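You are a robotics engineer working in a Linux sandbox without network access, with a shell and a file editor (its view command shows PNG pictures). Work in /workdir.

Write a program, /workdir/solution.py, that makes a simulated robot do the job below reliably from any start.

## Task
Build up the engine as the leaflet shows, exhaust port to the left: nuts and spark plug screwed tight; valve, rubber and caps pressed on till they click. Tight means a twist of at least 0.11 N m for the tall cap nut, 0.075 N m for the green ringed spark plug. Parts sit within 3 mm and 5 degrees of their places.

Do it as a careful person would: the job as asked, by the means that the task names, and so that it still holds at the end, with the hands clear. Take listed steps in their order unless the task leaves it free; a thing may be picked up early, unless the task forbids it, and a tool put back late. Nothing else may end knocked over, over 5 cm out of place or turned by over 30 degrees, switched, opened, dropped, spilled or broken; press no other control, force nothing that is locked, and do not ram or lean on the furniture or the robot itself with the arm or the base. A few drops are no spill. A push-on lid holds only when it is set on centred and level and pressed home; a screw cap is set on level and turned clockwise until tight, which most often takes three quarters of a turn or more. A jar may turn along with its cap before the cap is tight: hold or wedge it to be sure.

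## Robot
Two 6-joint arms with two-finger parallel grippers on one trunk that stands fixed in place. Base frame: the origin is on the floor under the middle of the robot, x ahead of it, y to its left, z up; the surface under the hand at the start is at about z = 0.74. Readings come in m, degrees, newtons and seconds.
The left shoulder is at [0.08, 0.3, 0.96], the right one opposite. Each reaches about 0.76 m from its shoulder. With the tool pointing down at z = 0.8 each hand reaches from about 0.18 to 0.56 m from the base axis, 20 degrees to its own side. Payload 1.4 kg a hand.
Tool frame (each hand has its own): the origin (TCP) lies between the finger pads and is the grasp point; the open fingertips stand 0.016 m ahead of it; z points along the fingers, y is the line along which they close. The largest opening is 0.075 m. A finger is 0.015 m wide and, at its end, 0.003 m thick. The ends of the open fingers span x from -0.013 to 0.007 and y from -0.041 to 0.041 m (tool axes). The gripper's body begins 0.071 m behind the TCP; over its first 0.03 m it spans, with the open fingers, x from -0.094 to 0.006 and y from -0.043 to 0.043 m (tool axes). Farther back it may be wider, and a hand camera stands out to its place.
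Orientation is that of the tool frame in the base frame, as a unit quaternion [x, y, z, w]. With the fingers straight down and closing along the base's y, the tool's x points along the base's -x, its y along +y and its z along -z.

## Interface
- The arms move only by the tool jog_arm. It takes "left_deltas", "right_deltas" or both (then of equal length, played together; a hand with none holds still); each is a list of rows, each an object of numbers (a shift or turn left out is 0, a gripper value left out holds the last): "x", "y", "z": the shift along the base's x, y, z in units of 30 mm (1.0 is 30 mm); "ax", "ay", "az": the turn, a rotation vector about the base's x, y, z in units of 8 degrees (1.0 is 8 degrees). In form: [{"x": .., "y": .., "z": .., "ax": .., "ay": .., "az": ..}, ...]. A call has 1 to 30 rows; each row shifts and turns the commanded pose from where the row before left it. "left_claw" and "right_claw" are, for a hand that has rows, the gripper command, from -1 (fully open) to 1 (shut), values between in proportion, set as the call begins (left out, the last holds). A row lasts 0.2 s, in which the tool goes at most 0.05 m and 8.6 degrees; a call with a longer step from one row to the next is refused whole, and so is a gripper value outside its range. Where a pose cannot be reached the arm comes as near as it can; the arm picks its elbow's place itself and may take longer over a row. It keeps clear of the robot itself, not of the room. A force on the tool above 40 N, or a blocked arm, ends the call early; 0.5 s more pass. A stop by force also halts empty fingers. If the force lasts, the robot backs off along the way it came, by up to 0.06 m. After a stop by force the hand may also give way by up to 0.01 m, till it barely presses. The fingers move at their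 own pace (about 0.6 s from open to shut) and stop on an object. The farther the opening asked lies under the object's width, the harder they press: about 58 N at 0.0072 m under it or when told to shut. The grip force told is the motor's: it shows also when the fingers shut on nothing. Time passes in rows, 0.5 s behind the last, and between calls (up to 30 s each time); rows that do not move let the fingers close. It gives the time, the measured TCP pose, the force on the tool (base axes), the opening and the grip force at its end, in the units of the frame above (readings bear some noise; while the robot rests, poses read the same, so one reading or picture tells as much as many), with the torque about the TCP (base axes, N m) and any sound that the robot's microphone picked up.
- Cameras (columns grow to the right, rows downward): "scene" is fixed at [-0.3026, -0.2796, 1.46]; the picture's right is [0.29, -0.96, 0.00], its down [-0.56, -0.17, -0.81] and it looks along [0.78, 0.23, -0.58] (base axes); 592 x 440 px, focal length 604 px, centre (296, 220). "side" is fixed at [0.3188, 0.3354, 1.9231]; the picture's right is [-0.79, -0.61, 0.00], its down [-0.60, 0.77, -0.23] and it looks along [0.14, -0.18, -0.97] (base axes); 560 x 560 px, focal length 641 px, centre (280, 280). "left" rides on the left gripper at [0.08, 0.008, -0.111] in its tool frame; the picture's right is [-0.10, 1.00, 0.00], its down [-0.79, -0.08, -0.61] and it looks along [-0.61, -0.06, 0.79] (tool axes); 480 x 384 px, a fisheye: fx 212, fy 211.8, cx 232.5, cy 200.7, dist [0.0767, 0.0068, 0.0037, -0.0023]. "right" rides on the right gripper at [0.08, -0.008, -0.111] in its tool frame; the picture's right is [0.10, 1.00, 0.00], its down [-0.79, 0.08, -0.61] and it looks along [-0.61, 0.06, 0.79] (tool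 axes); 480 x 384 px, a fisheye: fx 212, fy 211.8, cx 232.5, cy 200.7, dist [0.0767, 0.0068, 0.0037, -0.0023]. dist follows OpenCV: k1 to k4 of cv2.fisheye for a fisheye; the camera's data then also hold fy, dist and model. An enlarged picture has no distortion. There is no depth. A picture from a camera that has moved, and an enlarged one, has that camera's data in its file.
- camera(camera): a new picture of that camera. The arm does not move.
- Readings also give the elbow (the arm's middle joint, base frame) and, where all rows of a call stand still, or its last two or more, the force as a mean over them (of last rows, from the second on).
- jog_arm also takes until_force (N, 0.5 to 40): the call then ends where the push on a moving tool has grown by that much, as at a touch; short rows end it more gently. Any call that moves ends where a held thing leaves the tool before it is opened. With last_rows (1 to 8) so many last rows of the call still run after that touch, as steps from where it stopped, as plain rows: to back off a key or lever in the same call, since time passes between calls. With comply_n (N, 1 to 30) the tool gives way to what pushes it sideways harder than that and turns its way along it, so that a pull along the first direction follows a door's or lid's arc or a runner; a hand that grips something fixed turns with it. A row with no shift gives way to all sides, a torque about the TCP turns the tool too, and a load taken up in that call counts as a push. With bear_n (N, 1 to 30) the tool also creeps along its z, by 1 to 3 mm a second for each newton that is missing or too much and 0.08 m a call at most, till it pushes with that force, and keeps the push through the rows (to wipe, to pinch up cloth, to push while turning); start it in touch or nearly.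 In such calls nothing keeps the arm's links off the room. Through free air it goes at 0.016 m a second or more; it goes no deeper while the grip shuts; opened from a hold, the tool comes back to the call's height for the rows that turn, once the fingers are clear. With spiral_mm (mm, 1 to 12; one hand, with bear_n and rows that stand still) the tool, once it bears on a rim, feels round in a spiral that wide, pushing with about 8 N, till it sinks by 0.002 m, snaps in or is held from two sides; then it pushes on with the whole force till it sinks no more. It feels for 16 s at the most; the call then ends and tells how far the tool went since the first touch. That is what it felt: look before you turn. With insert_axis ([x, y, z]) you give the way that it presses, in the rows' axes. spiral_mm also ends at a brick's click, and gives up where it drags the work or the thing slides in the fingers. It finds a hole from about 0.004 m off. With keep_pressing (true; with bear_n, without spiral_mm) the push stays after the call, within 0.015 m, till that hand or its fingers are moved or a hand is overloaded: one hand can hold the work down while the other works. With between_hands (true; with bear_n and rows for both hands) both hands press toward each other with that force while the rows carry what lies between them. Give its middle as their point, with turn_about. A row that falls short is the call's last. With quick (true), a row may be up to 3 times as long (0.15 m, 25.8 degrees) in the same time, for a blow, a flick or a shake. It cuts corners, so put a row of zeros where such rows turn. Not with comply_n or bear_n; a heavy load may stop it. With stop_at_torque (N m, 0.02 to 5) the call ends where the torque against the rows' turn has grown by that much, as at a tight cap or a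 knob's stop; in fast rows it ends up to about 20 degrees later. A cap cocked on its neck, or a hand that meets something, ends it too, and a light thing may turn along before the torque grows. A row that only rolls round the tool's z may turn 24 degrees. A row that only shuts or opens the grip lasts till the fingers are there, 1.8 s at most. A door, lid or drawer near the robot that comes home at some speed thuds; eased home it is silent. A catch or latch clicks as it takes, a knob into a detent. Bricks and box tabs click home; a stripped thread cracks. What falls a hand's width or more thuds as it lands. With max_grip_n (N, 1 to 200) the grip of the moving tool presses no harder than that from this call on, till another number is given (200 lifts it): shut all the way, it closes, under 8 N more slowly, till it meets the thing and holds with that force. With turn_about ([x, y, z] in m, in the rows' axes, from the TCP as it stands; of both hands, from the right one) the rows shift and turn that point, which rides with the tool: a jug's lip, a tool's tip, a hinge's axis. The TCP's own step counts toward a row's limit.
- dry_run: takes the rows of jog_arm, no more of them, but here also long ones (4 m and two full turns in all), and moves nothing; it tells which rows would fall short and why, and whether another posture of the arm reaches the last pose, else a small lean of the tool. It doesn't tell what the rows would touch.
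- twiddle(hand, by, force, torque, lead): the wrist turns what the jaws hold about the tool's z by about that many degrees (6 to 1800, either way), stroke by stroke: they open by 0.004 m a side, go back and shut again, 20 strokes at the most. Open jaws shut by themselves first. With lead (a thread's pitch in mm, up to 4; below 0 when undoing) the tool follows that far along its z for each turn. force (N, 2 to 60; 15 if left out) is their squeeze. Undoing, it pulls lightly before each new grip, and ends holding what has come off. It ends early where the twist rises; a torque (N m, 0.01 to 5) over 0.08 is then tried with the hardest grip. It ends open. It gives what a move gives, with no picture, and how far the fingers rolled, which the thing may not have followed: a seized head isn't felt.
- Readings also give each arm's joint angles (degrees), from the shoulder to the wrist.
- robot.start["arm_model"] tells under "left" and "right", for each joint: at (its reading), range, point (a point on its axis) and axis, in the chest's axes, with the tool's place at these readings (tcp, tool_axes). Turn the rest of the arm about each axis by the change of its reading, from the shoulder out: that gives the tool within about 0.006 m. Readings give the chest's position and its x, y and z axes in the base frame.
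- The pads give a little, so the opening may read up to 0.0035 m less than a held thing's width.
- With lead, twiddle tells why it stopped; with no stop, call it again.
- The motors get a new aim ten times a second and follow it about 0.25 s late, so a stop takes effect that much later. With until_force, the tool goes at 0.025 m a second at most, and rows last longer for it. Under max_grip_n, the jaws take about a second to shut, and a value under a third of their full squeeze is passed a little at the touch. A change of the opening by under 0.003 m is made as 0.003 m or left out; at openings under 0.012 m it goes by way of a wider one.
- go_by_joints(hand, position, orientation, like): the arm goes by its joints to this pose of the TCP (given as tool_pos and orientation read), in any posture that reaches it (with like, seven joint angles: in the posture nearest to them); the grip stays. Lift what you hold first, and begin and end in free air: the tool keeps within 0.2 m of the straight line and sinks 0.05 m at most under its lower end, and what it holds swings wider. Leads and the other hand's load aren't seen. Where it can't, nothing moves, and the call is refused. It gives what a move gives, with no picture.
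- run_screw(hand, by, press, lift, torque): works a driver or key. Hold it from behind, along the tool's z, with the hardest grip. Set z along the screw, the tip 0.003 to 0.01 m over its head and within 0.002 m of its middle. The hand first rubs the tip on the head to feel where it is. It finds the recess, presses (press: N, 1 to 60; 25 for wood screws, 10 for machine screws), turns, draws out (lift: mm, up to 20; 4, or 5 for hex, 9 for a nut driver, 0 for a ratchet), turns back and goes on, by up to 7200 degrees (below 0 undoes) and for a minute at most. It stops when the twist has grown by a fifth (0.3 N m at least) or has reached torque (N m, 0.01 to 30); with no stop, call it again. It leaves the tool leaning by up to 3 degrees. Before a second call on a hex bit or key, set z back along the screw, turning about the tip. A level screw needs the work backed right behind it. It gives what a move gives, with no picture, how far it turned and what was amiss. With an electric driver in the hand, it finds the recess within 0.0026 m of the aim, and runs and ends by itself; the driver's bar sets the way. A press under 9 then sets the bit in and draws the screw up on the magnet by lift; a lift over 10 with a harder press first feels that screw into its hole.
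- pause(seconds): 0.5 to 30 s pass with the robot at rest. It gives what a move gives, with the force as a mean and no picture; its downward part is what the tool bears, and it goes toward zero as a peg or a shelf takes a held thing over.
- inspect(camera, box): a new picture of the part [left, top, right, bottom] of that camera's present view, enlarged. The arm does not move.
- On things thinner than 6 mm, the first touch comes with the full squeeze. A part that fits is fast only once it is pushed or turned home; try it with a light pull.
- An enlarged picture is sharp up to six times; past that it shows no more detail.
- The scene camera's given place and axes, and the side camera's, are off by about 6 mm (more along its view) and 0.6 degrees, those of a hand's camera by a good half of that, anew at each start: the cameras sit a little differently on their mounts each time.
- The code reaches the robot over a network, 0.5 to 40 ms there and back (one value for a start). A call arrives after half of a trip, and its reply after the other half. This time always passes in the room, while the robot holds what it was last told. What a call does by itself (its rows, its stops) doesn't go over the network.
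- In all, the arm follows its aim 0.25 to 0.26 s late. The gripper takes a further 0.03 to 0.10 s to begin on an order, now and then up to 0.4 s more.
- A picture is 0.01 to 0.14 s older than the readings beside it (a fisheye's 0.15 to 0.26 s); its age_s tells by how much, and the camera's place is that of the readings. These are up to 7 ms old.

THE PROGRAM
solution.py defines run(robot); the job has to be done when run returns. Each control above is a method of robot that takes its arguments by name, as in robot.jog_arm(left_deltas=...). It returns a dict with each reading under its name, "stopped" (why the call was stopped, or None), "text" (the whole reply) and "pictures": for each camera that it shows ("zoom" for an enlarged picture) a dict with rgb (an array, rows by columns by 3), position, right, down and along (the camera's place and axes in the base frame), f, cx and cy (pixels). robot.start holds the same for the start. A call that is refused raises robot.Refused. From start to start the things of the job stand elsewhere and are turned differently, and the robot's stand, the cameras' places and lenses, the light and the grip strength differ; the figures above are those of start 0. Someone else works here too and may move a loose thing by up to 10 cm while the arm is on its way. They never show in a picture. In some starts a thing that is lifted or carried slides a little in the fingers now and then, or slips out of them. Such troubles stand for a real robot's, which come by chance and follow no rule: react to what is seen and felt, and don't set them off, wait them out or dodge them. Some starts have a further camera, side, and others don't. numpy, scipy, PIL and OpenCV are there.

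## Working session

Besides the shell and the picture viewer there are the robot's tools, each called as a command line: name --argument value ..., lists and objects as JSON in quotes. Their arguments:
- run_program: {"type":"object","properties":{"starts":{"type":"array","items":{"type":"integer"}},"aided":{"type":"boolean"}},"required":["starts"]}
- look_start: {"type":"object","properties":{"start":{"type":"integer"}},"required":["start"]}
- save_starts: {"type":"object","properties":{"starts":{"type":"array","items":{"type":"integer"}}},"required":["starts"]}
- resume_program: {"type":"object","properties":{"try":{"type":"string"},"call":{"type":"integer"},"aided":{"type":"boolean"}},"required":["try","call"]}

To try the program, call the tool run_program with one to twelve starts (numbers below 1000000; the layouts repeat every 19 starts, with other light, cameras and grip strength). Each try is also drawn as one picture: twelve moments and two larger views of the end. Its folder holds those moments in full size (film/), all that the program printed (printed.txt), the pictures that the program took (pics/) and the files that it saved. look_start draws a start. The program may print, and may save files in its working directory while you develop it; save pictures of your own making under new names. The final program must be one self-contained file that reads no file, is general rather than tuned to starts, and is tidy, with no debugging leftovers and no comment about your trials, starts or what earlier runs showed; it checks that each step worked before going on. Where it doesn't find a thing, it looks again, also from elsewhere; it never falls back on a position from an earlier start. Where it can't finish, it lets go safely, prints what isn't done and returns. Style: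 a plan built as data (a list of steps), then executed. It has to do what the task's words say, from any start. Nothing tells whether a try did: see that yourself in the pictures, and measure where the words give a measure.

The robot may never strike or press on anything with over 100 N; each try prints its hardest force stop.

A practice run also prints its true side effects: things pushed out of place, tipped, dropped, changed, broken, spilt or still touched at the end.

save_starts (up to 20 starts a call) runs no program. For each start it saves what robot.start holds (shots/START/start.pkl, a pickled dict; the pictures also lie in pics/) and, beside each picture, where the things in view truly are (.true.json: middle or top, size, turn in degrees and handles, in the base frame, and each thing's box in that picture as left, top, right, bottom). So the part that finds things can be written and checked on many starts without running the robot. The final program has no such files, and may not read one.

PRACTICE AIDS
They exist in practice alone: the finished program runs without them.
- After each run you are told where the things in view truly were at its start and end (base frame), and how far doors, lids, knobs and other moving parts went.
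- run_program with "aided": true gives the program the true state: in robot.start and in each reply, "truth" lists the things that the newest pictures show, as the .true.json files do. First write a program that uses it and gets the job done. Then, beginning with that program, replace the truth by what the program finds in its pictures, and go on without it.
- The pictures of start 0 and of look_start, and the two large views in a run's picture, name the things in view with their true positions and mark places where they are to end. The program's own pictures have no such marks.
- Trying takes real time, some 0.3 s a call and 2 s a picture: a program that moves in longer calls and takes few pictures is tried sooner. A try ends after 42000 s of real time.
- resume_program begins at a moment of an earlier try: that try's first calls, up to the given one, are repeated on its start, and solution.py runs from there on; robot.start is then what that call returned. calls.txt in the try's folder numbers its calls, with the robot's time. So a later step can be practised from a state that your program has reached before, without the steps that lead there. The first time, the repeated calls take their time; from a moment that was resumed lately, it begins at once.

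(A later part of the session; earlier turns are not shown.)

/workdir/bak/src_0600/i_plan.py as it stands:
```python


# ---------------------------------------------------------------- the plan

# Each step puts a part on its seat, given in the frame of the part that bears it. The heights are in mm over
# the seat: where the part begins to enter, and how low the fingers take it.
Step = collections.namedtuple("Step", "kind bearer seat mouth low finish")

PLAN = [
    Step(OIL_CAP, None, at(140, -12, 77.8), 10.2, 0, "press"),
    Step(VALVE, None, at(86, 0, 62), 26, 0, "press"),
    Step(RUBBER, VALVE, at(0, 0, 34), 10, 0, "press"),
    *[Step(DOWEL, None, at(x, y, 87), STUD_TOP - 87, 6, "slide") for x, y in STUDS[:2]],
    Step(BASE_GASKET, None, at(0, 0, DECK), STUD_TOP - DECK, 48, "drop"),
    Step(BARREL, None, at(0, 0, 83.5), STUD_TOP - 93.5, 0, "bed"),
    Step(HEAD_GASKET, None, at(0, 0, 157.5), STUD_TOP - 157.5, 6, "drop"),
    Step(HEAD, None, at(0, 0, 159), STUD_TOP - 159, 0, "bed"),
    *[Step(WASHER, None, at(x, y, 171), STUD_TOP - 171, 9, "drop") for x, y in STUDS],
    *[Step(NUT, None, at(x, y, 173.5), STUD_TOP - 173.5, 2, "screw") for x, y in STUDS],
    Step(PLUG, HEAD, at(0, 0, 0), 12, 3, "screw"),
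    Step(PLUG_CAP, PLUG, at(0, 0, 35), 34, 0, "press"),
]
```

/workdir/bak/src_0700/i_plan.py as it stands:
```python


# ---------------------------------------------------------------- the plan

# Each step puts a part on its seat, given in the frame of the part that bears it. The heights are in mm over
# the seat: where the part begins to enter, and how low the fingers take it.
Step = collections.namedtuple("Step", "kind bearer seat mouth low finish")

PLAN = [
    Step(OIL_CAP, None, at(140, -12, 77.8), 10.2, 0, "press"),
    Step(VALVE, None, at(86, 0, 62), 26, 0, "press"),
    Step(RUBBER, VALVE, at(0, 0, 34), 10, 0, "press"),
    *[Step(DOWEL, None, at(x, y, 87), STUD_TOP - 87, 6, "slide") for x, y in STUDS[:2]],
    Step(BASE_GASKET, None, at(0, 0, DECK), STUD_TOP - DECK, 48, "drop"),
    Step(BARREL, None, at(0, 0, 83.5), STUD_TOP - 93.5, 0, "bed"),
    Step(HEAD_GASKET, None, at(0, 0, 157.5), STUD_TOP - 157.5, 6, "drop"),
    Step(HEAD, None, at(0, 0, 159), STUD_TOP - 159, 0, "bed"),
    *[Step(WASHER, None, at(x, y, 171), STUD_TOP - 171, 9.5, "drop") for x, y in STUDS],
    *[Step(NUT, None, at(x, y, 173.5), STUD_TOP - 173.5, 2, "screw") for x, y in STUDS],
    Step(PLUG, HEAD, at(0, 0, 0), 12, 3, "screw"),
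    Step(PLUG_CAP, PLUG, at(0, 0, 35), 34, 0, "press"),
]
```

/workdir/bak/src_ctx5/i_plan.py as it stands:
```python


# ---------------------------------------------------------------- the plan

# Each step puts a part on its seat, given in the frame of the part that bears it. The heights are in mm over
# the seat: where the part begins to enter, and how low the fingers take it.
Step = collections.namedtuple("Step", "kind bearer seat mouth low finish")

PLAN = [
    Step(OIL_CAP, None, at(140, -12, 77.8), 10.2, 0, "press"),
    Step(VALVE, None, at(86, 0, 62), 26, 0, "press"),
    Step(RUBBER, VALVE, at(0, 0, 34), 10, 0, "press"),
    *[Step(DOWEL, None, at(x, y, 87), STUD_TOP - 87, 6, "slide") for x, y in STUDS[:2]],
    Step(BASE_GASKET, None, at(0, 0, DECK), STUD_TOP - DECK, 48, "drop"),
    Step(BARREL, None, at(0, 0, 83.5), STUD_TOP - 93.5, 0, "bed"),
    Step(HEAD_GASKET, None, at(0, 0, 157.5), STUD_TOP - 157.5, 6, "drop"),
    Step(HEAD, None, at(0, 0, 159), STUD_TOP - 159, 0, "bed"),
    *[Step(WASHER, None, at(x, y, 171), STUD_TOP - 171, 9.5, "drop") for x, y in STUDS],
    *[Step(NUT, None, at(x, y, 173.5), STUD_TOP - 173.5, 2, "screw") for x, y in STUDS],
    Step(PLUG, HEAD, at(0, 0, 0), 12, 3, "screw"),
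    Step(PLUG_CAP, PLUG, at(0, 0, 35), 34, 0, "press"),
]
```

```bash
cd /workdir; cp -r src bak/src_ctx6; cat src/h_skills.py
```

```text
# ---------------------------------------------------------------- handling parts

def fingertips(point):
    """Poses of the hand in which the lowest edge of the fingertips is at a point."""
    yaw, lean = (a.ravel() * DEG for a in np.meshgrid(range(0, 360, 15), range(0, 60, 6)))
    R = stance(yaw, lean)
    edge = np.c_[FINGER_EDGE * np.minimum(lean / (15 * DEG), 1), 0 * lean, 16 + 0 * lean] * MM
    return poses_of(point - (R @ edge[..., None])[..., 0], R)


def steepness(poses):
    return 2 * (1 + poses[:, 2, 2])


class Hands(Survey):
    """Taking parts up and putting them down."""

    def examine(self, arm, part, slack=0.012, doubt=0.005):
        """Find a resting part again in a close picture. Tells whether it is there."""
        view, start = arm.picture(part.centre(), part.shape.radius + slack), part.T.copy()
        motions = [about(part.centre(), rot(Z * a * DEG)) for a in (0, -6, 6, -12, 12)]
        match = refind(view, part, self.covers(arm), part.spun(motions), slack, np.array([doubt, doubt, 0.0015]),
                       (1.5 * DEG, 1.5 * DEG, 8 * DEG), np.eye(3))[0]
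        trace('examine', part.name, match, G6(start, part.T))
        show(view, [part], 'examine')
        if match < 0.6:
            part.T = start
        return match >= 0.6

    def examine_load(self, arm):
        """Find how the part sits in the fingers. Tells whether it was made out."""
        part, axes = arm.load, arm.hand.T[:3, :3]
        if arm.has_lost():
            raise Trouble(f"the {part.name} has slipped out of the fingers")
        start, tips, best = part.T.copy(), apply(arm.hand.T, [0, 0, 0.01]), (0.5, part.T.copy())
        for slack, most, handicap in ((0.006, 12, 0), (0.016, 30, 0.06)):
            view = arm.picture(part.centre(), part.shape.radius + slack + 0.002)
            motions = [about(tips, rot(axes[:, 1] * a * DEG)) for a in sorted(range(-most, most + 1, 6), key=abs)]
            match = refind(view, part, [], part.spun(motions), slack, np.array([0.25, 0.1, 0.25]) * slack,
                           (2 * DEG, 5 * DEG, 3 * DEG), axes)[0]
            trace('load', part.name, match, G6(start, part.T), 'opening', arm.opening * 1000)
            show(view, [part], 'load')
            best = max(best, (match - handicap, part.T), key=lambda result: result[0])
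            part.T = start
            if match > 0.72:
                break
        part.T = best[1]
        return best[0] > 0.5

    def get_level(self, arm, point):
        """Learn from a wide picture of the big things round a point how high the hand is."""
        view = arm.picture(point, 0.16)
        bodies = [body for body in self.things(BLOCK, BOARD, RACK) if norm(body.centre() - point) < 0.2]
        free = [arm.hand.doubt(0.002, 0.005)] + [body.doubt((0.003, 0.003, 1e-5), (1e-5, 1e-5, 0.02)) for body in bodies]
        fit([(view, body) for body in bodies + [self.engine]], free, self.covers(arm), reach=6 * MM)
        trace('level', G6(arm.hand.prior, arm.hand.T))
        arm.learn()

    def take(self, move, part):
        """Pick a part up, with a look at it from several heights on the way down."""
        arm, start, way = move.arm, part.T, exit_way(part.T @ move.grasp)

        def tool(height):
            return shifted(part.spun_to(start) @ move.grasp, height * way)

        arm.other.park()
        arm.jaws(move.opening)
        heights = [0.08, HOVER, 0.014]
        path, room = arm.postures(np.array([tool(height) for height in np.linspace(0.08, HOVER, 4)]))
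        if room.min() < 2 * DEG or arm.free(path) < 2 * MM:
            del heights[0]
        arm.travel(arm.postures(tool(heights[0]))[0], rest=3)
        self.get_level(arm, part.centre())
        seen = self.examine(arm, part, doubt=0.002)
        for height in heights[1:]:
            if not seen and height < HOVER:
                raise Trouble(f"the {part.name} is not where it was")
            arm.glide(tool(height), step=0.007, rest=3, free=True)
            seen |= self.examine(arm, part, *((0.004, 0.001) if seen else (0.012, 0.002)))
        arm.glide(tool(MM), step=0.005)
        arm.settle(tool(0))
        arm.jaws(0, part.kind.grip, rows=7)
        trace('grip', arm.opening * 1000, 'of', move.width * 1000, arm.reply[arm.side + '_grasp_force'], G6(tool(0), arm.hand.T))
        if not 0.55 * move.width < arm.opening < move.width + 4 * MM:
            arm.jaws(move.opening, rows=4)
            arm.glide(shifted(arm.hand.T, HOVER * way), step=0.008)
            raise Trouble(f"the fingers have missed the {part.name}")
        centring = (inv(arm.hand.T) @ tool(0))[1, 3] * Y
        part.T, part.parent = shifted(move.skew @ inv(arm.hand.T) @ part.T, -centring), arm.hand
        arm.load, arm.gripped = part, arm.opening
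        arm.glide(shifted(arm.hand.T, HOVER * way), step=0.008, rest=3)
        arm.retreat()
        return self.examine_load(arm)

    def release(self, arm, rise=HOVER, margin=3 * MM):
        arm.load.hand_over(None)
        arm.load = None
        arm.play([arm.q] * 2)
        arm.jaws(min(arm.opening + 2 * margin + 1.5 * MM, MOST_OPEN), rows=4)
        arm.glide(shifted(arm.hand.T, rise * exit_way(arm.hand.T)), step=0.006, rest=3)

    def put_down(self, arm, planned=None):
        """Set the load on the bench: as planned, if the hold allows it."""
        part = arm.load
        for _ in range(3):
            spin = None if planned is None else Station(arm, part, planned, taking=False).best()
            T, hold = way_down(arm) if spin is None else planned @ spin, part.T
            arm.travel(arm.postures(shifted(T, 0.025 * Z) @ inv(hold))[0], rest=3)
            self.examine_load(arm)
            T = T @ inv(part.spun_to(hold)) @ part.T
            if norm(between(hold, part.spun_to(hold)) * np.repeat([1, 0.04], 3)) < 4 * MM:
                break
        self.get_level(arm, T[:3, 3])
        arm.glide(shifted(T, 4 * MM * Z) @ inv(part.T), step=0.007, rest=0)
        arm.glide(shifted(T, -4 * MM * Z) @ inv(part.T), step=0.002)
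        trace('put down', spin is not None, G6(T, part.world()))
        self.release(arm, margin=5 * MM)
        part.T = pose((*part.T[:2, 3], T[2, 3]), T[:3, :3])

    def recover(self):
        """Bring both hands into the open, and empty."""
        for arm in self.arms:
            if arm.load is not None:
                arm.play([arm.q] * 3)
            if arm.has_lost():
                arm.load.hand_over(None)
                arm.load = None
            if arm.load is None and arm.reply[arm.side + "_grasp_force"] > 4:
                arm.jaws(min(arm.opening + 0.008, MOST_OPEN), rows=4)
            arm.retreat()
        for arm in self.arms:
            if arm.load is not None:
                arm.other.park()
                self.put_down(arm)


# ---------------------------------------------------------------- fitting parts

class Fitter(Hands):
    """Work at the engine."""

    def __init__(self, robot):
        super().__init__(robot)
        self.tips = None

    def marks(self, point):
        """The things on the engine by which a camera finds its place near a point."""
        self.tips = self.tips or Body("tips", stud_tips_shape(), np.eye(4), self.engine)
        return [self.engine, self.tips] + [body for body in self.room.bodies if getattr(body, "fitted", False)
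                                           and norm(body.centre() - point) < 0.07 + 1.5 * body.shape.radius]

    def orient(self, arm, point):
        """Learn from a wide picture of the engine where the hand is."""
        view = arm.picture((point + self.place(30, 0, 70)) / 2, 0.11)
        arm.hand.doubt(0.003, 0.01)
        fit([(view, body) for body in self.marks(point)], [arm.hand], self.covers(arm), reach=6 * MM)
        trace('orient', arm.side, G6(arm.hand.prior, arm.hand.T))
        arm.learn()

    def watch(self, arm, mouth, path):
        """Bring the other arm's camera to where it sees a mouth from the side. Tells whether it got there."""
        part, point = arm.load, mouth[:3, 3]
        hand = Frame(shifted(mouth, 3 * MM * Z) @ inv(part.T))
        bodies = [Body(body.name, body.shape, body.T, hand) for body in arm.cover()]
        bodies += [body for body in self.room.bodies if body is not part]
        ahead = heading(point - apply(hand.T, arm.mount[:3, 3]))
        held = Body(part.name, part.shape, part.T, hand)

        def want(eyes):
            way = point - eyes
            return 4 * np.cos(np.arctan2(way[:, 1], way[:, 0]) - ahead) ** 2

        def sees(eye):
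            points = apply(held.world(), part.shape.outline(apply(inv(held.world()), eye))[0])
            points = points[thinned(len(points), 200)]
            points = points[unhidden(eye, points, [held], held)]
            rim = point + level(polygon(4 * MM, 6), 1.5 * MM)
            return unhidden(eye, points, bodies).mean() > 0.35 and unhidden(eye, rim, bodies).mean() > 0.8

        return arm.other.face(point, (0.19, 0.3), (10, 42), want, sees, path)

    def line_up(self, arm, point, watched):
        """Find in close pictures how the load stands to the engine."""
        part, marks, arms = arm.load, self.marks(point), [arm, arm.other][:1 + watched]
        if arm.has_lost():
            raise Trouble(f"the {part.name} has slipped out of the fingers")
        radius = max(0.04, part.shape.radius + 0.005)
        views = [one.picture((point + part.centre()) / 2, radius) for one in arms]
        free = [arm.hand.doubt(0.0015, 0.005), arm.other.hand.doubt(0.0005, 0.001)]
        free += [part.doubt((0.002, 0.0006, 0.002), (1 * DEG, 3 * DEG, 2 * DEG), arm.hand.T[:3, :3])]
        free += [body.doubt(0.3 * MM, 0.4 * DEG) for body in marks[2:]]
        covers = self.covers(arm) + arm.cover()
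        fit([(view, body) for view in views for body in marks], free, covers, reach=3 * MM)
        fit([(view, part) for view in views], [part], covers, reach=3 * MM)
        results = fit([(view, body) for body in [part] + marks for view in views], free, covers, reach=MM)
        trace('line up', np.array(results[:3 * len(views)]).T[0], G6(arm.hand.prior, arm.hand.T)[:3], 'part', G6(part.prior, part.T), 'sd', np.sqrt(np.diag(part.spread))[:3] * 1000)
        for view in views: show(view, [part] + marks, 'line up', covers)
        for one in arms:
            one.learn()
        return max(match for match, _ in results[:len(views)])

    def align(self, arm, mouth, watched):
        """Bring the load in line with a pose some millimetres under it. Gives its height over that pose."""
        part = arm.load
        lever = float(np.clip(part.shape.radius, 0.018, 0.04))
        for count in range(13):
            if self.line_up(arm, mouth()[:3, 3], watched) < 0.5:
                self.examine_load(arm)
            way, error = arm.sinking(part.world()[:3, 3]), gap(part.world(), part.over(mouth()))
            height = -error[2]
            error[:3] -= way * error[2] / way[2]
            trace('off', error[:2] * 1000, 'height', height * 1000, error[3:] / DEG)
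            if not 2.5 * MM < height < 8 * MM:
                error[:3] += way * (height - 5 * MM) / -way[2]
            error[3:5] *= max(0, 1 - 0.5 * MM / lever / max(norm(error[3:5]), 1e-9))
            weights = np.diag([1, 1, 1, lever, lever, lever if part.kind.order else 0])
            weights[:3, :3] -= 0.7 * np.outer(way, way)
            if count == 12 or norm(weights @ error) < 0.55 * MM * (1 + count / 16):
                return height
            if norm(weights @ error) > 5 * MM:
                self.bring_to(arm, mouth(), 7 * MM)
            else:
                arm.nudge_by(error, part.world()[:3, 3], weights)

    def bring_to(self, arm, T, height, **options):
        arm.glide(shifted(arm.load.over(T), height * Z) @ inv(arm.load.T), step=0.005, **options)

    def insert(self, arm, mouth, depth, watched, free):
        """Bring the load over a pose at which it enters an opening, and lower it so deep."""
        part = arm.load
        for _ in range(3):
            self.orient(arm, mouth()[:3, 3])
            if free:
                self.examine_load(arm)
            self.bring_to(arm, mouth(), 7.5 * MM, free=free)
            height = self.align(arm, mouth, watched)
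            arm.sink(part.world()[:3, 3], height + depth)
            self.line_up(arm, mouth()[:3, 3], watched)
            error = gap(part.over(mouth()), part.world())
            trace('lowered', error * np.repeat([1000, 1 / DEG], 3))
            if error[2] < -depth / 2 and norm(error[:2]) < 2.5 * MM:
                return
            self.bring_to(arm, mouth(), 12 * MM)
        raise Trouble(f"the {part.name} does not go on")

    def locate(self, arm, part, poses):
        """Find which of these poses, roughly, a part on the engine has. Tells whether it has one."""
        point, eyes = apply(poses[0], part.shape.middle), []
        covers = [body for body in self.room.bodies if body is not part]
        points = apply(poses[0], part.shape.edges[thinned(len(part.shape.edges), 60), :3])
        for count in range(3):
            if count and not any(one.other.park() or one.face(
                    point, (0.17 + part.shape.radius, 0.3 + part.shape.radius), (25, 75),
                    lambda ahead: sum(5 * np.exp(-np.sum((ahead - eye) ** 2, 1) / 0.12 ** 2) for eye in eyes),
                    lambda eye: unhidden(eye, points, covers).mean() > 0.3) for one in [arm]):
                arm = arm.other
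                continue
            self.orient(arm, point)
            view, results = arm.picture(point, part.shape.radius + 0.015), []
            eyes.append(view.eye())
            for T in poses:
                part.place(T)
                fit([(view, part)], [part.doubt(2 * MM, 4 * DEG)], self.covers(arm), reach=3 * MM)
                match, edges = fit([(view, part)], [part], self.covers(arm), MM)[0]
                results.append((match * min(edges / 25, 1), part.world()))
            match, T = max(results, key=lambda result: result[0])
            part.place(T if match > 0.62 else poses[0])
            trace('locate', part.name, np.array([m for m, _ in results]), G6(poses[0], T))
            show(view, [part], 'locate', self.covers(arm))
            if match > 0.62:
                return True
        return False

    def touch(self, part, spot, opening, dislike=lambda poses: 0):
        """Set the fingertips of one hand on a spot of a part, given in the part's frame. Gives the arm."""
        point = apply(part.world(), spot)
        poses = fingertips(point + MM * Z)
        rise = max(HOVER, self.place(0, 0, STUD_TOP + 10)[2] - point[2]) if opening == STRADDLE else HOVER
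        arm, T = best_touch(self.arms, poses, steepness(poses) + dislike(poses), opening, [part], rise)
        if arm is None:
            raise Trouble(f"no hand reaches the {part.name}")
        arm.other.park()
        arm.jaws(opening, 20, rows=3)
        arm.travel(arm.postures(shifted(T, rise * Z))[0], rest=3)
        self.orient(arm, point)
        arm.glide(shifted(T, 5 * MM * Z), step=0.008, free=True)
        self.orient(arm, point)
        arm.settle(shifted(T, 4 * MM * Z))
        arm.sink(point, 7 * MM)
        return arm

    def stroke(self, part, seat, thread):
        """The arm and the hand poses of the longest clockwise stroke that can be made on a seated part."""
        options = []
        for arm, lean in itertools.product(self.arms, range(24, 72, 6)):
            hold = pinch((0, 0, thread.height), Y, 0, 3, [lean])[0][0]
            yaws = heading(seat[:3, 3] - arm.linkage.foot) - np.arange(-120, 121, 5) * DEG
            poses = poses_of(seat[:3, 3], turns(2, yaws)) @ hold
            q, room = arm.linkage.readings(poses)
            room = np.minimum(room, arm.linkage.readings(poses_of(poses[:, :3, 3] + 0.012 * Z, poses[:, :3, :3]))[1])
            room = [r if r > 0 and arm.clearance(one[None], thread.opening, [part]) > MM else -1 for one, r in zip(q, room)]
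            for steps in (24, 12):
                windows = np.lib.stride_tricks.sliding_window_view(room, steps + 1).min(1)
                first = int(windows.argmax())
                if windows[first] > 3 * DEG:
                    cost = 24 / steps + lean / 90 + 2 * math.exp(-windows[first] / (5 * DEG))
                    options.append((cost, arm, poses[first:first + steps + 1]))
        if not options:
            raise Trouble(f"no hand can turn the {part.name}")
        return min(options, key=lambda option: option[0])[1:]

    def gauge(self, arm, part, seat):
        """How high a part on its thread stands over its seat."""
        self.orient(arm, seat[:3, 3])
        view, start = arm.picture(part.centre(), part.shape.radius + 0.01), part.world()
        part.place(pose((*seat[:2, 3], start[2, 3]), swing(start[:3, 2], Z) @ start[:3, :3]))
        match = refind(view, part, self.covers(arm), part.spun([np.eye(4)]), 0.005, np.array([0.0005, 0.0005, 0.003]),
                       (2 * DEG, 2 * DEG, 10 * DEG), np.eye(3))[0]
        show(view, [part], 'gauge')
        trace('gauge', match, gap(seat, part.world())[:3] * 1000, 'tilt', angle(part.world()[:3, 2], Z) / DEG, 'phase', heading(part.world()[:3, 0]) / DEG % 60)
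        if match < 0.55:
            part.place(start)
            raise Trouble(f"the {part.name} is not to be seen on its thread")
        return gap(seat, part.world())[2]

    def screw(self, part, seat, thread):
        """Turn a part that stands on its thread till the fingers slip on it. Tells whether it is tight."""
        arm, poses = self.stroke(part, seat, thread)
        trace('stroke', arm.side, len(poses), angle(poses[0, :3, 2], -Z) / DEG)
        arm.other.park()
        arm.jaws(thread.opening)
        height = gap(seat, part.world())[2]
        rise = (part.shape.high[2] - thread.height * MM + 0.02) * Z
        arm.travel(arm.postures(shifted(poses[0], height * Z + rise))[0], rest=3)

        def path():
            return arm.postures(poses_of(poses[:, :3, 3] + height * Z, poses[:, :3, :3]))[0]

        def turn_once(**claw):
            twists = []
            for piece, options in ((path()[1:-6], claw), (path()[-6:], {})):
                arm.follow(piece, rest=1, push=arm.leaning(-2 * Z, seat[:3, 3]), **options)
                twists.append(arm.reply[arm.side + "_ft_torque"][2])
                trace('  twist', twists[-1], arm.opening * 1000, arm.reply[arm.side + '_grasp_force'], np.array(arm.reply[arm.side + '_ft_force']))
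            arm.follow(path()[-2::-2], wait=4, **arm.claw(thread.opening))
            return np.array(twists)

        height = self.gauge(arm, part, seat)
        arm.glide(shifted(poses[0], height * Z), step=0.006)
        idle, slips = turn_once(), 0
        for count in range(1, 40 * 24 // len(poses)):
            twist = np.max(turn_once(wait=7, **arm.claw(0, thread.grip)) - idle)
            slips = slips + 1 if twist > thread.twist else 0
            if slips >= 2 or count % 4 == 0:
                height = self.gauge(arm, part, seat)
            if slips >= 2 and height < 1.2 * MM or slips == 8:
                break
        arm.glide(shifted(arm.hand.T, rise), step=0.008)
        return slips >= 2 and height < 2.5 * MM
```

```bash
cd /workdir; cat src/i_plan.py src/j_job.py
```

```text
# ---------------------------------------------------------------- the plan

# Each step puts a part on its seat, a point in the frame of the part that bears it. The rest are heights over
# the seat: the gates, at which the part enters something; how deep it is let into each; and how low the
# fingers take it. All are in mm.
Step = collections.namedtuple("Step", "kind bearer seat gates depth low finish")

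PLAN = [
    Step(OIL_CAP, None, (140, -12, 77.8), [10.2], 6, 0, "press"),
    Step(VALVE, None, (86, 0, 62), [26], 12, 0, "press"),
    Step(RUBBER, VALVE, (0, 0, 34), [10], 7, 0, "press"),
    *[Step(DOWEL, None, (x, y, 87), [STUD_TOP - 87], 7, 6, "drop") for x, y in STUDS[:2]],
    Step(BASE_GASKET, None, (0, 0, DECK), [STUD_TOP - DECK], 7, 48, "aim"),
    Step(BARREL, None, (0, 0, 83.5), [STUD_TOP - 93.5, 48.7, 10], 7, 0, "bed"),
    Step(HEAD_GASKET, None, (0, 0, 157.5), [STUD_TOP - 157.5], 7, 6, "drop"),
    Step(HEAD, None, (0, 0, 159), [STUD_TOP - 159], 7, 0, "bed"),
    *[Step(WASHER, None, (x, y, 171), [STUD_TOP - 171], 4.5, 9.5, "drop") for x, y in STUDS],
    *[Step(NUT, None, (x, y, 173.5), [STUD_TOP - 173.5], 4, 2, "screw") for x, y in STUDS],
    Step(PLUG, HEAD, (0, 0, 0), [12], 5, 3, "screw"),
    Step(PLUG_CAP, PLUG, (0, 0, 35), [34], 7, 0, "press"),
]


# ---------------------------------------------------------------- carrying the plan out

class Job(Fitter):
    """Does the steps of a plan, checks each, and tries again where one goes wrong."""

    def __init__(self, robot):
        super().__init__(robot)
        self.done, self.part, self.placed, self.clicked = 0, None, False, False

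    def seat(self, step, spin=np.eye(4), height=0.0):
        """The pose of a step's part, so many mm over its seat."""
        bearer = self.engine if step.bearer is None else self.things(step.bearer)[0]
        return pose(apply(bearer.world(), np.array(step.seat) * MM) + height * MM * Z, self.engine.T[:3, :3]) @ spin

    def goal(self, step, part, arm):
        """The station at which an arm fits a part."""
        point = self.seat(step)[:3, 3]

        def extra(arm, poses):
            cost = steepness(poses) * (step.finish == "press")
            if step.finish == "screw":
                cost += np.minimum(((np.arccos(-poses[:, 2, 2]) - 36 * DEG) / (25 * DEG)) ** 2 + (poses[:, 2, 0] > 0), 1.5)
                cost += sum(0.4 * (arm.linkage.readings(about(point, rot(-Z * a)) @ poses)[1] < 3 * DEG) for a in (0.7, 1.5))
            return cost

        return Station(arm, part, self.seat(step, height=step.low), self.headroom(step), False, extra)

    def headroom(self, step):
        return (step.gates[0] - step.low) * MM + 0.02

    def moves(self, step, part):
        return plan_moves(self.arms, part, [self.goal(step, part, arm).screen() for arm in self.arms])

    # ---- getting a part into the hand

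    def renew(self, part):
        """Have a close look at a loose part, and look for it if it has gone."""
        return self.look_at(part) or self.search(part.kind, part.centre())

    def choose(self, step):
        """The part to take next, which may be one that is in the way, and the move for it."""
        if not self.loose(step.kind):
            self.search(step.kind, None if self.part is None else self.part.centre())
        parts, options = self.loose(step.kind), []
        for part in sorted(parts, key=lambda one: (one is not self.part, norm(one.centre() - self.engine.centre()))):
            options.append((self.moves(step, part)[1] if len(parts) > 1 else 0, part))
            if options[-1][0] < 2 * REGRASP_COST + 2:
                break
        part = min(options, key=lambda option: option[0])[1]
        self.part = self.renew(part)
        self.part.shunned = part.shunned
        moves, cost = self.moves(step, self.part)
        trace('plan', self.part.name, cost, describe(self, moves))
        if moves:
            return self.part, moves[0]
        return self.clear_way(step, self.part)

    def clear_way(self, step, part):
        """A loose part that keeps the hands from another, and the move that takes it aside."""
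        others = [body for body in self.room.bodies if isinstance(getattr(body, "kind", None), Kind)
                  and not body.fitted and body is not part and norm(body.centre() - part.centre()) < 0.2]
        for other in sorted(others, key=lambda body: norm(body.centre() - part.centre()) - body.shape.radius):
            self.room.bodies.remove(other)
            helps = self.moves(step, part)[0]
            self.room.bodies.append(other)
            if helps and plan_aside(self.arms, other):
                other = self.renew(other)
                move = plan_aside(self.arms, other)
                if move:
                    return other, move
        raise Trouble(f"no hand can get at the {part.name}")

    def fetch(self, step):
        """Take a step's part, putting it down on the way where need be. Gives the arm and the part's spin."""
        for _ in range(7):
            part, move = self.choose(step)
            try:
                seen = self.take(move, part)
            except Trouble:
                holds = part.kind.holds
                part.shunned = part.shunned + np.exp(-np.sum((holds - holds[move.hold]) ** 2, (1, 2)) / 0.15)
                raise
            spin = self.goal(step, part, move.arm).best() if move.final and seen else None
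            if spin is not None:
                return move.arm, spin
            self.put_down(move.arm, None if move.final else move.goal)
        raise Trouble(f"no hold on the {step.kind.name} serves")

    # ---- putting it on

    def put_on(self, step, arm, spin):
        """Take the load to its seat and let it go there."""
        part, gate = arm.load, step.gates[0]
        for _ in range(3):
            hold = part.T
            high = self.seat(step, spin, gate + (45 if part.kind.weight else 22))
            arm.travel(arm.postures(high @ inv(hold))[0], rest=3)
            self.examine_load(arm)
            spin = spin @ inv(part.spun_to(hold)) @ part.T
            if norm(between(hold, part.spun_to(hold)) * np.repeat([1, 0.04], 3)) < 3 * MM:
                break
            spin = self.goal(step, part, arm).best()
            if spin is None:
                raise Trouble(f"the {part.name} has shifted in the fingers")
        way = [self.seat(step, spin, height) @ inv(part.T) for height in np.linspace(step.low, gate + 40, 4)]
        watched = self.watch(arm, self.seat(step, spin, gate), arm.postures(np.array(way))[0])
        trace('watched', watched)
        if watched:
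            self.orient(arm.other, self.seat(step, spin, gate)[:3, 3])
        clicks = arm.clicks
        for gate in step.gates:
            self.insert(arm, lambda: self.seat(step, spin, gate), step.depth * MM, watched, gate == step.gates[0])
        self.placed = True
        try:
            getattr(self, {"screw": "start"}.get(step.finish, step.finish))(step, arm, spin, watched, clicks)
        finally:
            self.clicked = arm.clicks > clicks
            self.release(arm, max(self.headroom(step), HOVER))
        return arm

    def drop(self, step, arm, spin, watched, clicks):
        if gap(self.seat(step), arm.load.world())[2] > (step.low + 3) * MM:
            self.bring_to(arm, self.seat(step, spin), step.low * MM)

    def aim(self, step, arm, spin, watched, clicks):
        self.bring_to(arm, self.seat(step, spin), (step.low + 2) * MM)
        self.align(arm, lambda: self.seat(step, spin, step.low - 4), watched)

    def bed(self, step, arm, spin, watched, clicks):
        part = arm.load
        self.bring_to(arm, self.seat(step, spin), -2 * MM)
        for force in (3, 5, 7, 9):
            self.line_up(arm, part.world()[:3, 3], watched)
            trace('bed', G6(self.seat(step, spin), part.world()))
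            if self.standing(step, part) < 1.5 * MM:
                break
            arm.shake(part.centre(), 2 * MM, 4 * DEG, force + part.kind.weight / 2)

    def press(self, step, arm, spin, watched, clicks):
        part = arm.load
        if gap(self.seat(step), part.world())[2] > 6 * MM:
            self.bring_to(arm, self.seat(step, spin), 2 * MM)
        arm.jaws(0, rows=3)
        for force in (12, 20, 28, 36):
            if arm.clicks > clicks:
                break
            arm.press(part.world()[:3, 3], force)
            trace('press', force, arm.clicks, G6(self.seat(step, spin), part.world()), said(arm.reply))

    def start(self, step, arm, spin, watched, clicks):
        """Set the load on its thread, and turn it as far as the arm can."""
        part, point = arm.load, self.seat(step)[:3, 3]
        arm.sink(part.world()[:3, 3], 3 * MM)
        arm.other.park()
        path, room = arm.postures(np.array([about(point, rot(-Z * a * DEG)) @ arm.hand.T for a in range(5, 125, 5)]))
        able = [room > 3 * DEG and arm.clearance(q[None], arm.opening + 0.008, [part]) > 0 for q, room in zip(path, room)]
        count = (able + [False]).index(False)
        trace('start', count * 5, G6(self.seat(step, spin), part.world()))
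        if count:
            arm.follow(path[:count], rest=1, push=arm.leaning(-2 * Z, point))

    # ---- seeing that it is home

    def standing(self, step, part):
        """How high the highest point of a part's base is over its seat."""
        base = level(polygon(0.7 * part.shape.high[0], 8), 0)
        return float(apply(part.world(), base)[:, 2].max() - self.seat(step)[2, 3])

    def secure(self, step, arm):
        """See that the part which has been let go is home, and help it there if it is not."""
        part = self.part
        if step.finish == "screw":
            if not self.screw(part, self.seat(step), THREADS[part.kind]):
                raise Trouble(f"the {part.name} is not tight")
            return
        spin = min(part.kind.spins, key=lambda spin: norm(gap(self.seat(step, spin), part.world())[3:]))
        for force in (25, 35, 45, 55, None):
            if not self.locate(arm, part, self.hangs(step, spin)):
                self.placed = False
                raise Trouble(f"the {part.name} is not at its seat")
            height = self.standing(step, part)
            trace('standing', height * 1000, self.clicked)
            if height < 2.5 * MM and (self.clicked or step.finish != "press" or force is None):
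                return
            if force is not None:
                arm = self.thumb(part, force) if step.finish == "press" else self.tamp(step, part, spin)
        raise Trouble(f"the {part.name} does not go home")

    def hangs(self, step, spin):
        """The seat, and the poses in which a part may hang over it."""
        poses = [self.seat(step, spin, height) for height in (0, 4, 8, 11)]
        if step.kind.order == 4:
            across = self.engine.T[:3, :3] @ unit(X - Y)
            poses += [about(poses[1][:3, 3], rot(across * way * 7 * DEG)) @ self.seat(step, spin, 5.5) for way in (1, -1)]
        return poses

    def thumb(self, part, force):
        """Press on the top of a part with the fingertips."""
        top = part.shape.high[2] * Z
        arm = self.touch(part, top, PRESS_OPENINGS.get(part.kind, 0.0))
        clicks = arm.clicks
        arm.press(apply(part.world(), top), force)
        trace('thumb', force, said(arm.reply))
        self.clicked |= arm.clicks > clicks
        arm.glide(shifted(arm.hand.T, HOVER * Z), step=0.008, rest=3)
        return arm

    def tamp(self, step, part, spin):
        """Push a hanging part down and towards its place, with a finger on each side of the stud where it is highest."""
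        seat, top = self.seat(step, spin), min(part.shape.high[2], 0.012 if part.kind is HEAD else 1)
        spots = [apply(inv(seat), self.place(x, y)) * [1, 1, 0] + top * Z for x, y in STUDS]
        spot = max((spot for spot in spots if norm(spot[:2]) < part.shape.radius), key=lambda spot: apply(part.world(), spot)[2])
        point, out = apply(part.world(), spot), unit((apply(seat, spot) - self.place(0, 0)) * [1, 1, 0])
        arm = self.touch(part, spot, STRADDLE if part.kind is not DOWEL else 0.008, lambda poses: 2 * (poses[:, :3, 1] @ out) ** 2)
        way = (apply(seat, spot) - point) * [1, 1, 0]
        way += MM * unit(way)
        path = arm.postures(np.array([shifted(arm.hand.T, way * share) for share in np.linspace(0.2, 1, 5)]))[0]
        arm.follow(path, push=arm.leaning(-1.5 * Z, point))
        arm.play([arm.q])
        arm.glide(shifted(arm.hand.T, HOVER * Z), step=0.008, rest=3)
        arm.retreat()
        return arm

    # ---- the whole

    def do(self, step):
        """Do one step. Tells whether that worked."""
        self.part, self.placed, arm = None, False, self.arms[0]
        for _ in range(ATTEMPTS):
            try:
                self.recover()
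                if not self.placed:
                    arm = self.put_on(step, *self.fetch(step))
                    checkpoint(self, 'placed ' + step.kind.name)
                self.secure(step, arm)
            except Trouble as trouble:
                print(f"{step.kind.name}: {trouble}")
                checkpoint(self, 'trouble')
                continue
            T = self.part.world()
            self.part.place(pose((*T[:2, 3], self.seat(step)[2, 3] if step.kind is not PLUG_CAP else T[2, 3]), swing(T[:3, 2], Z) @ T[:3, :3]))
            self.part.hand_over(self.engine)
            self.part.fitted = True
            return True
        return False

    def prepare(self):
        self.get_bearings()
        checkpoint(self, 'bearings')
        self.survey(self.bench_cells())
        checkpoint(self, 'surveyed')

    def work(self, plan):
        while self.done < len(plan) and self.do(plan[self.done]):
            self.done += 1
            checkpoint(self, f'done {self.done} {plan[self.done - 1].kind.name}')
```

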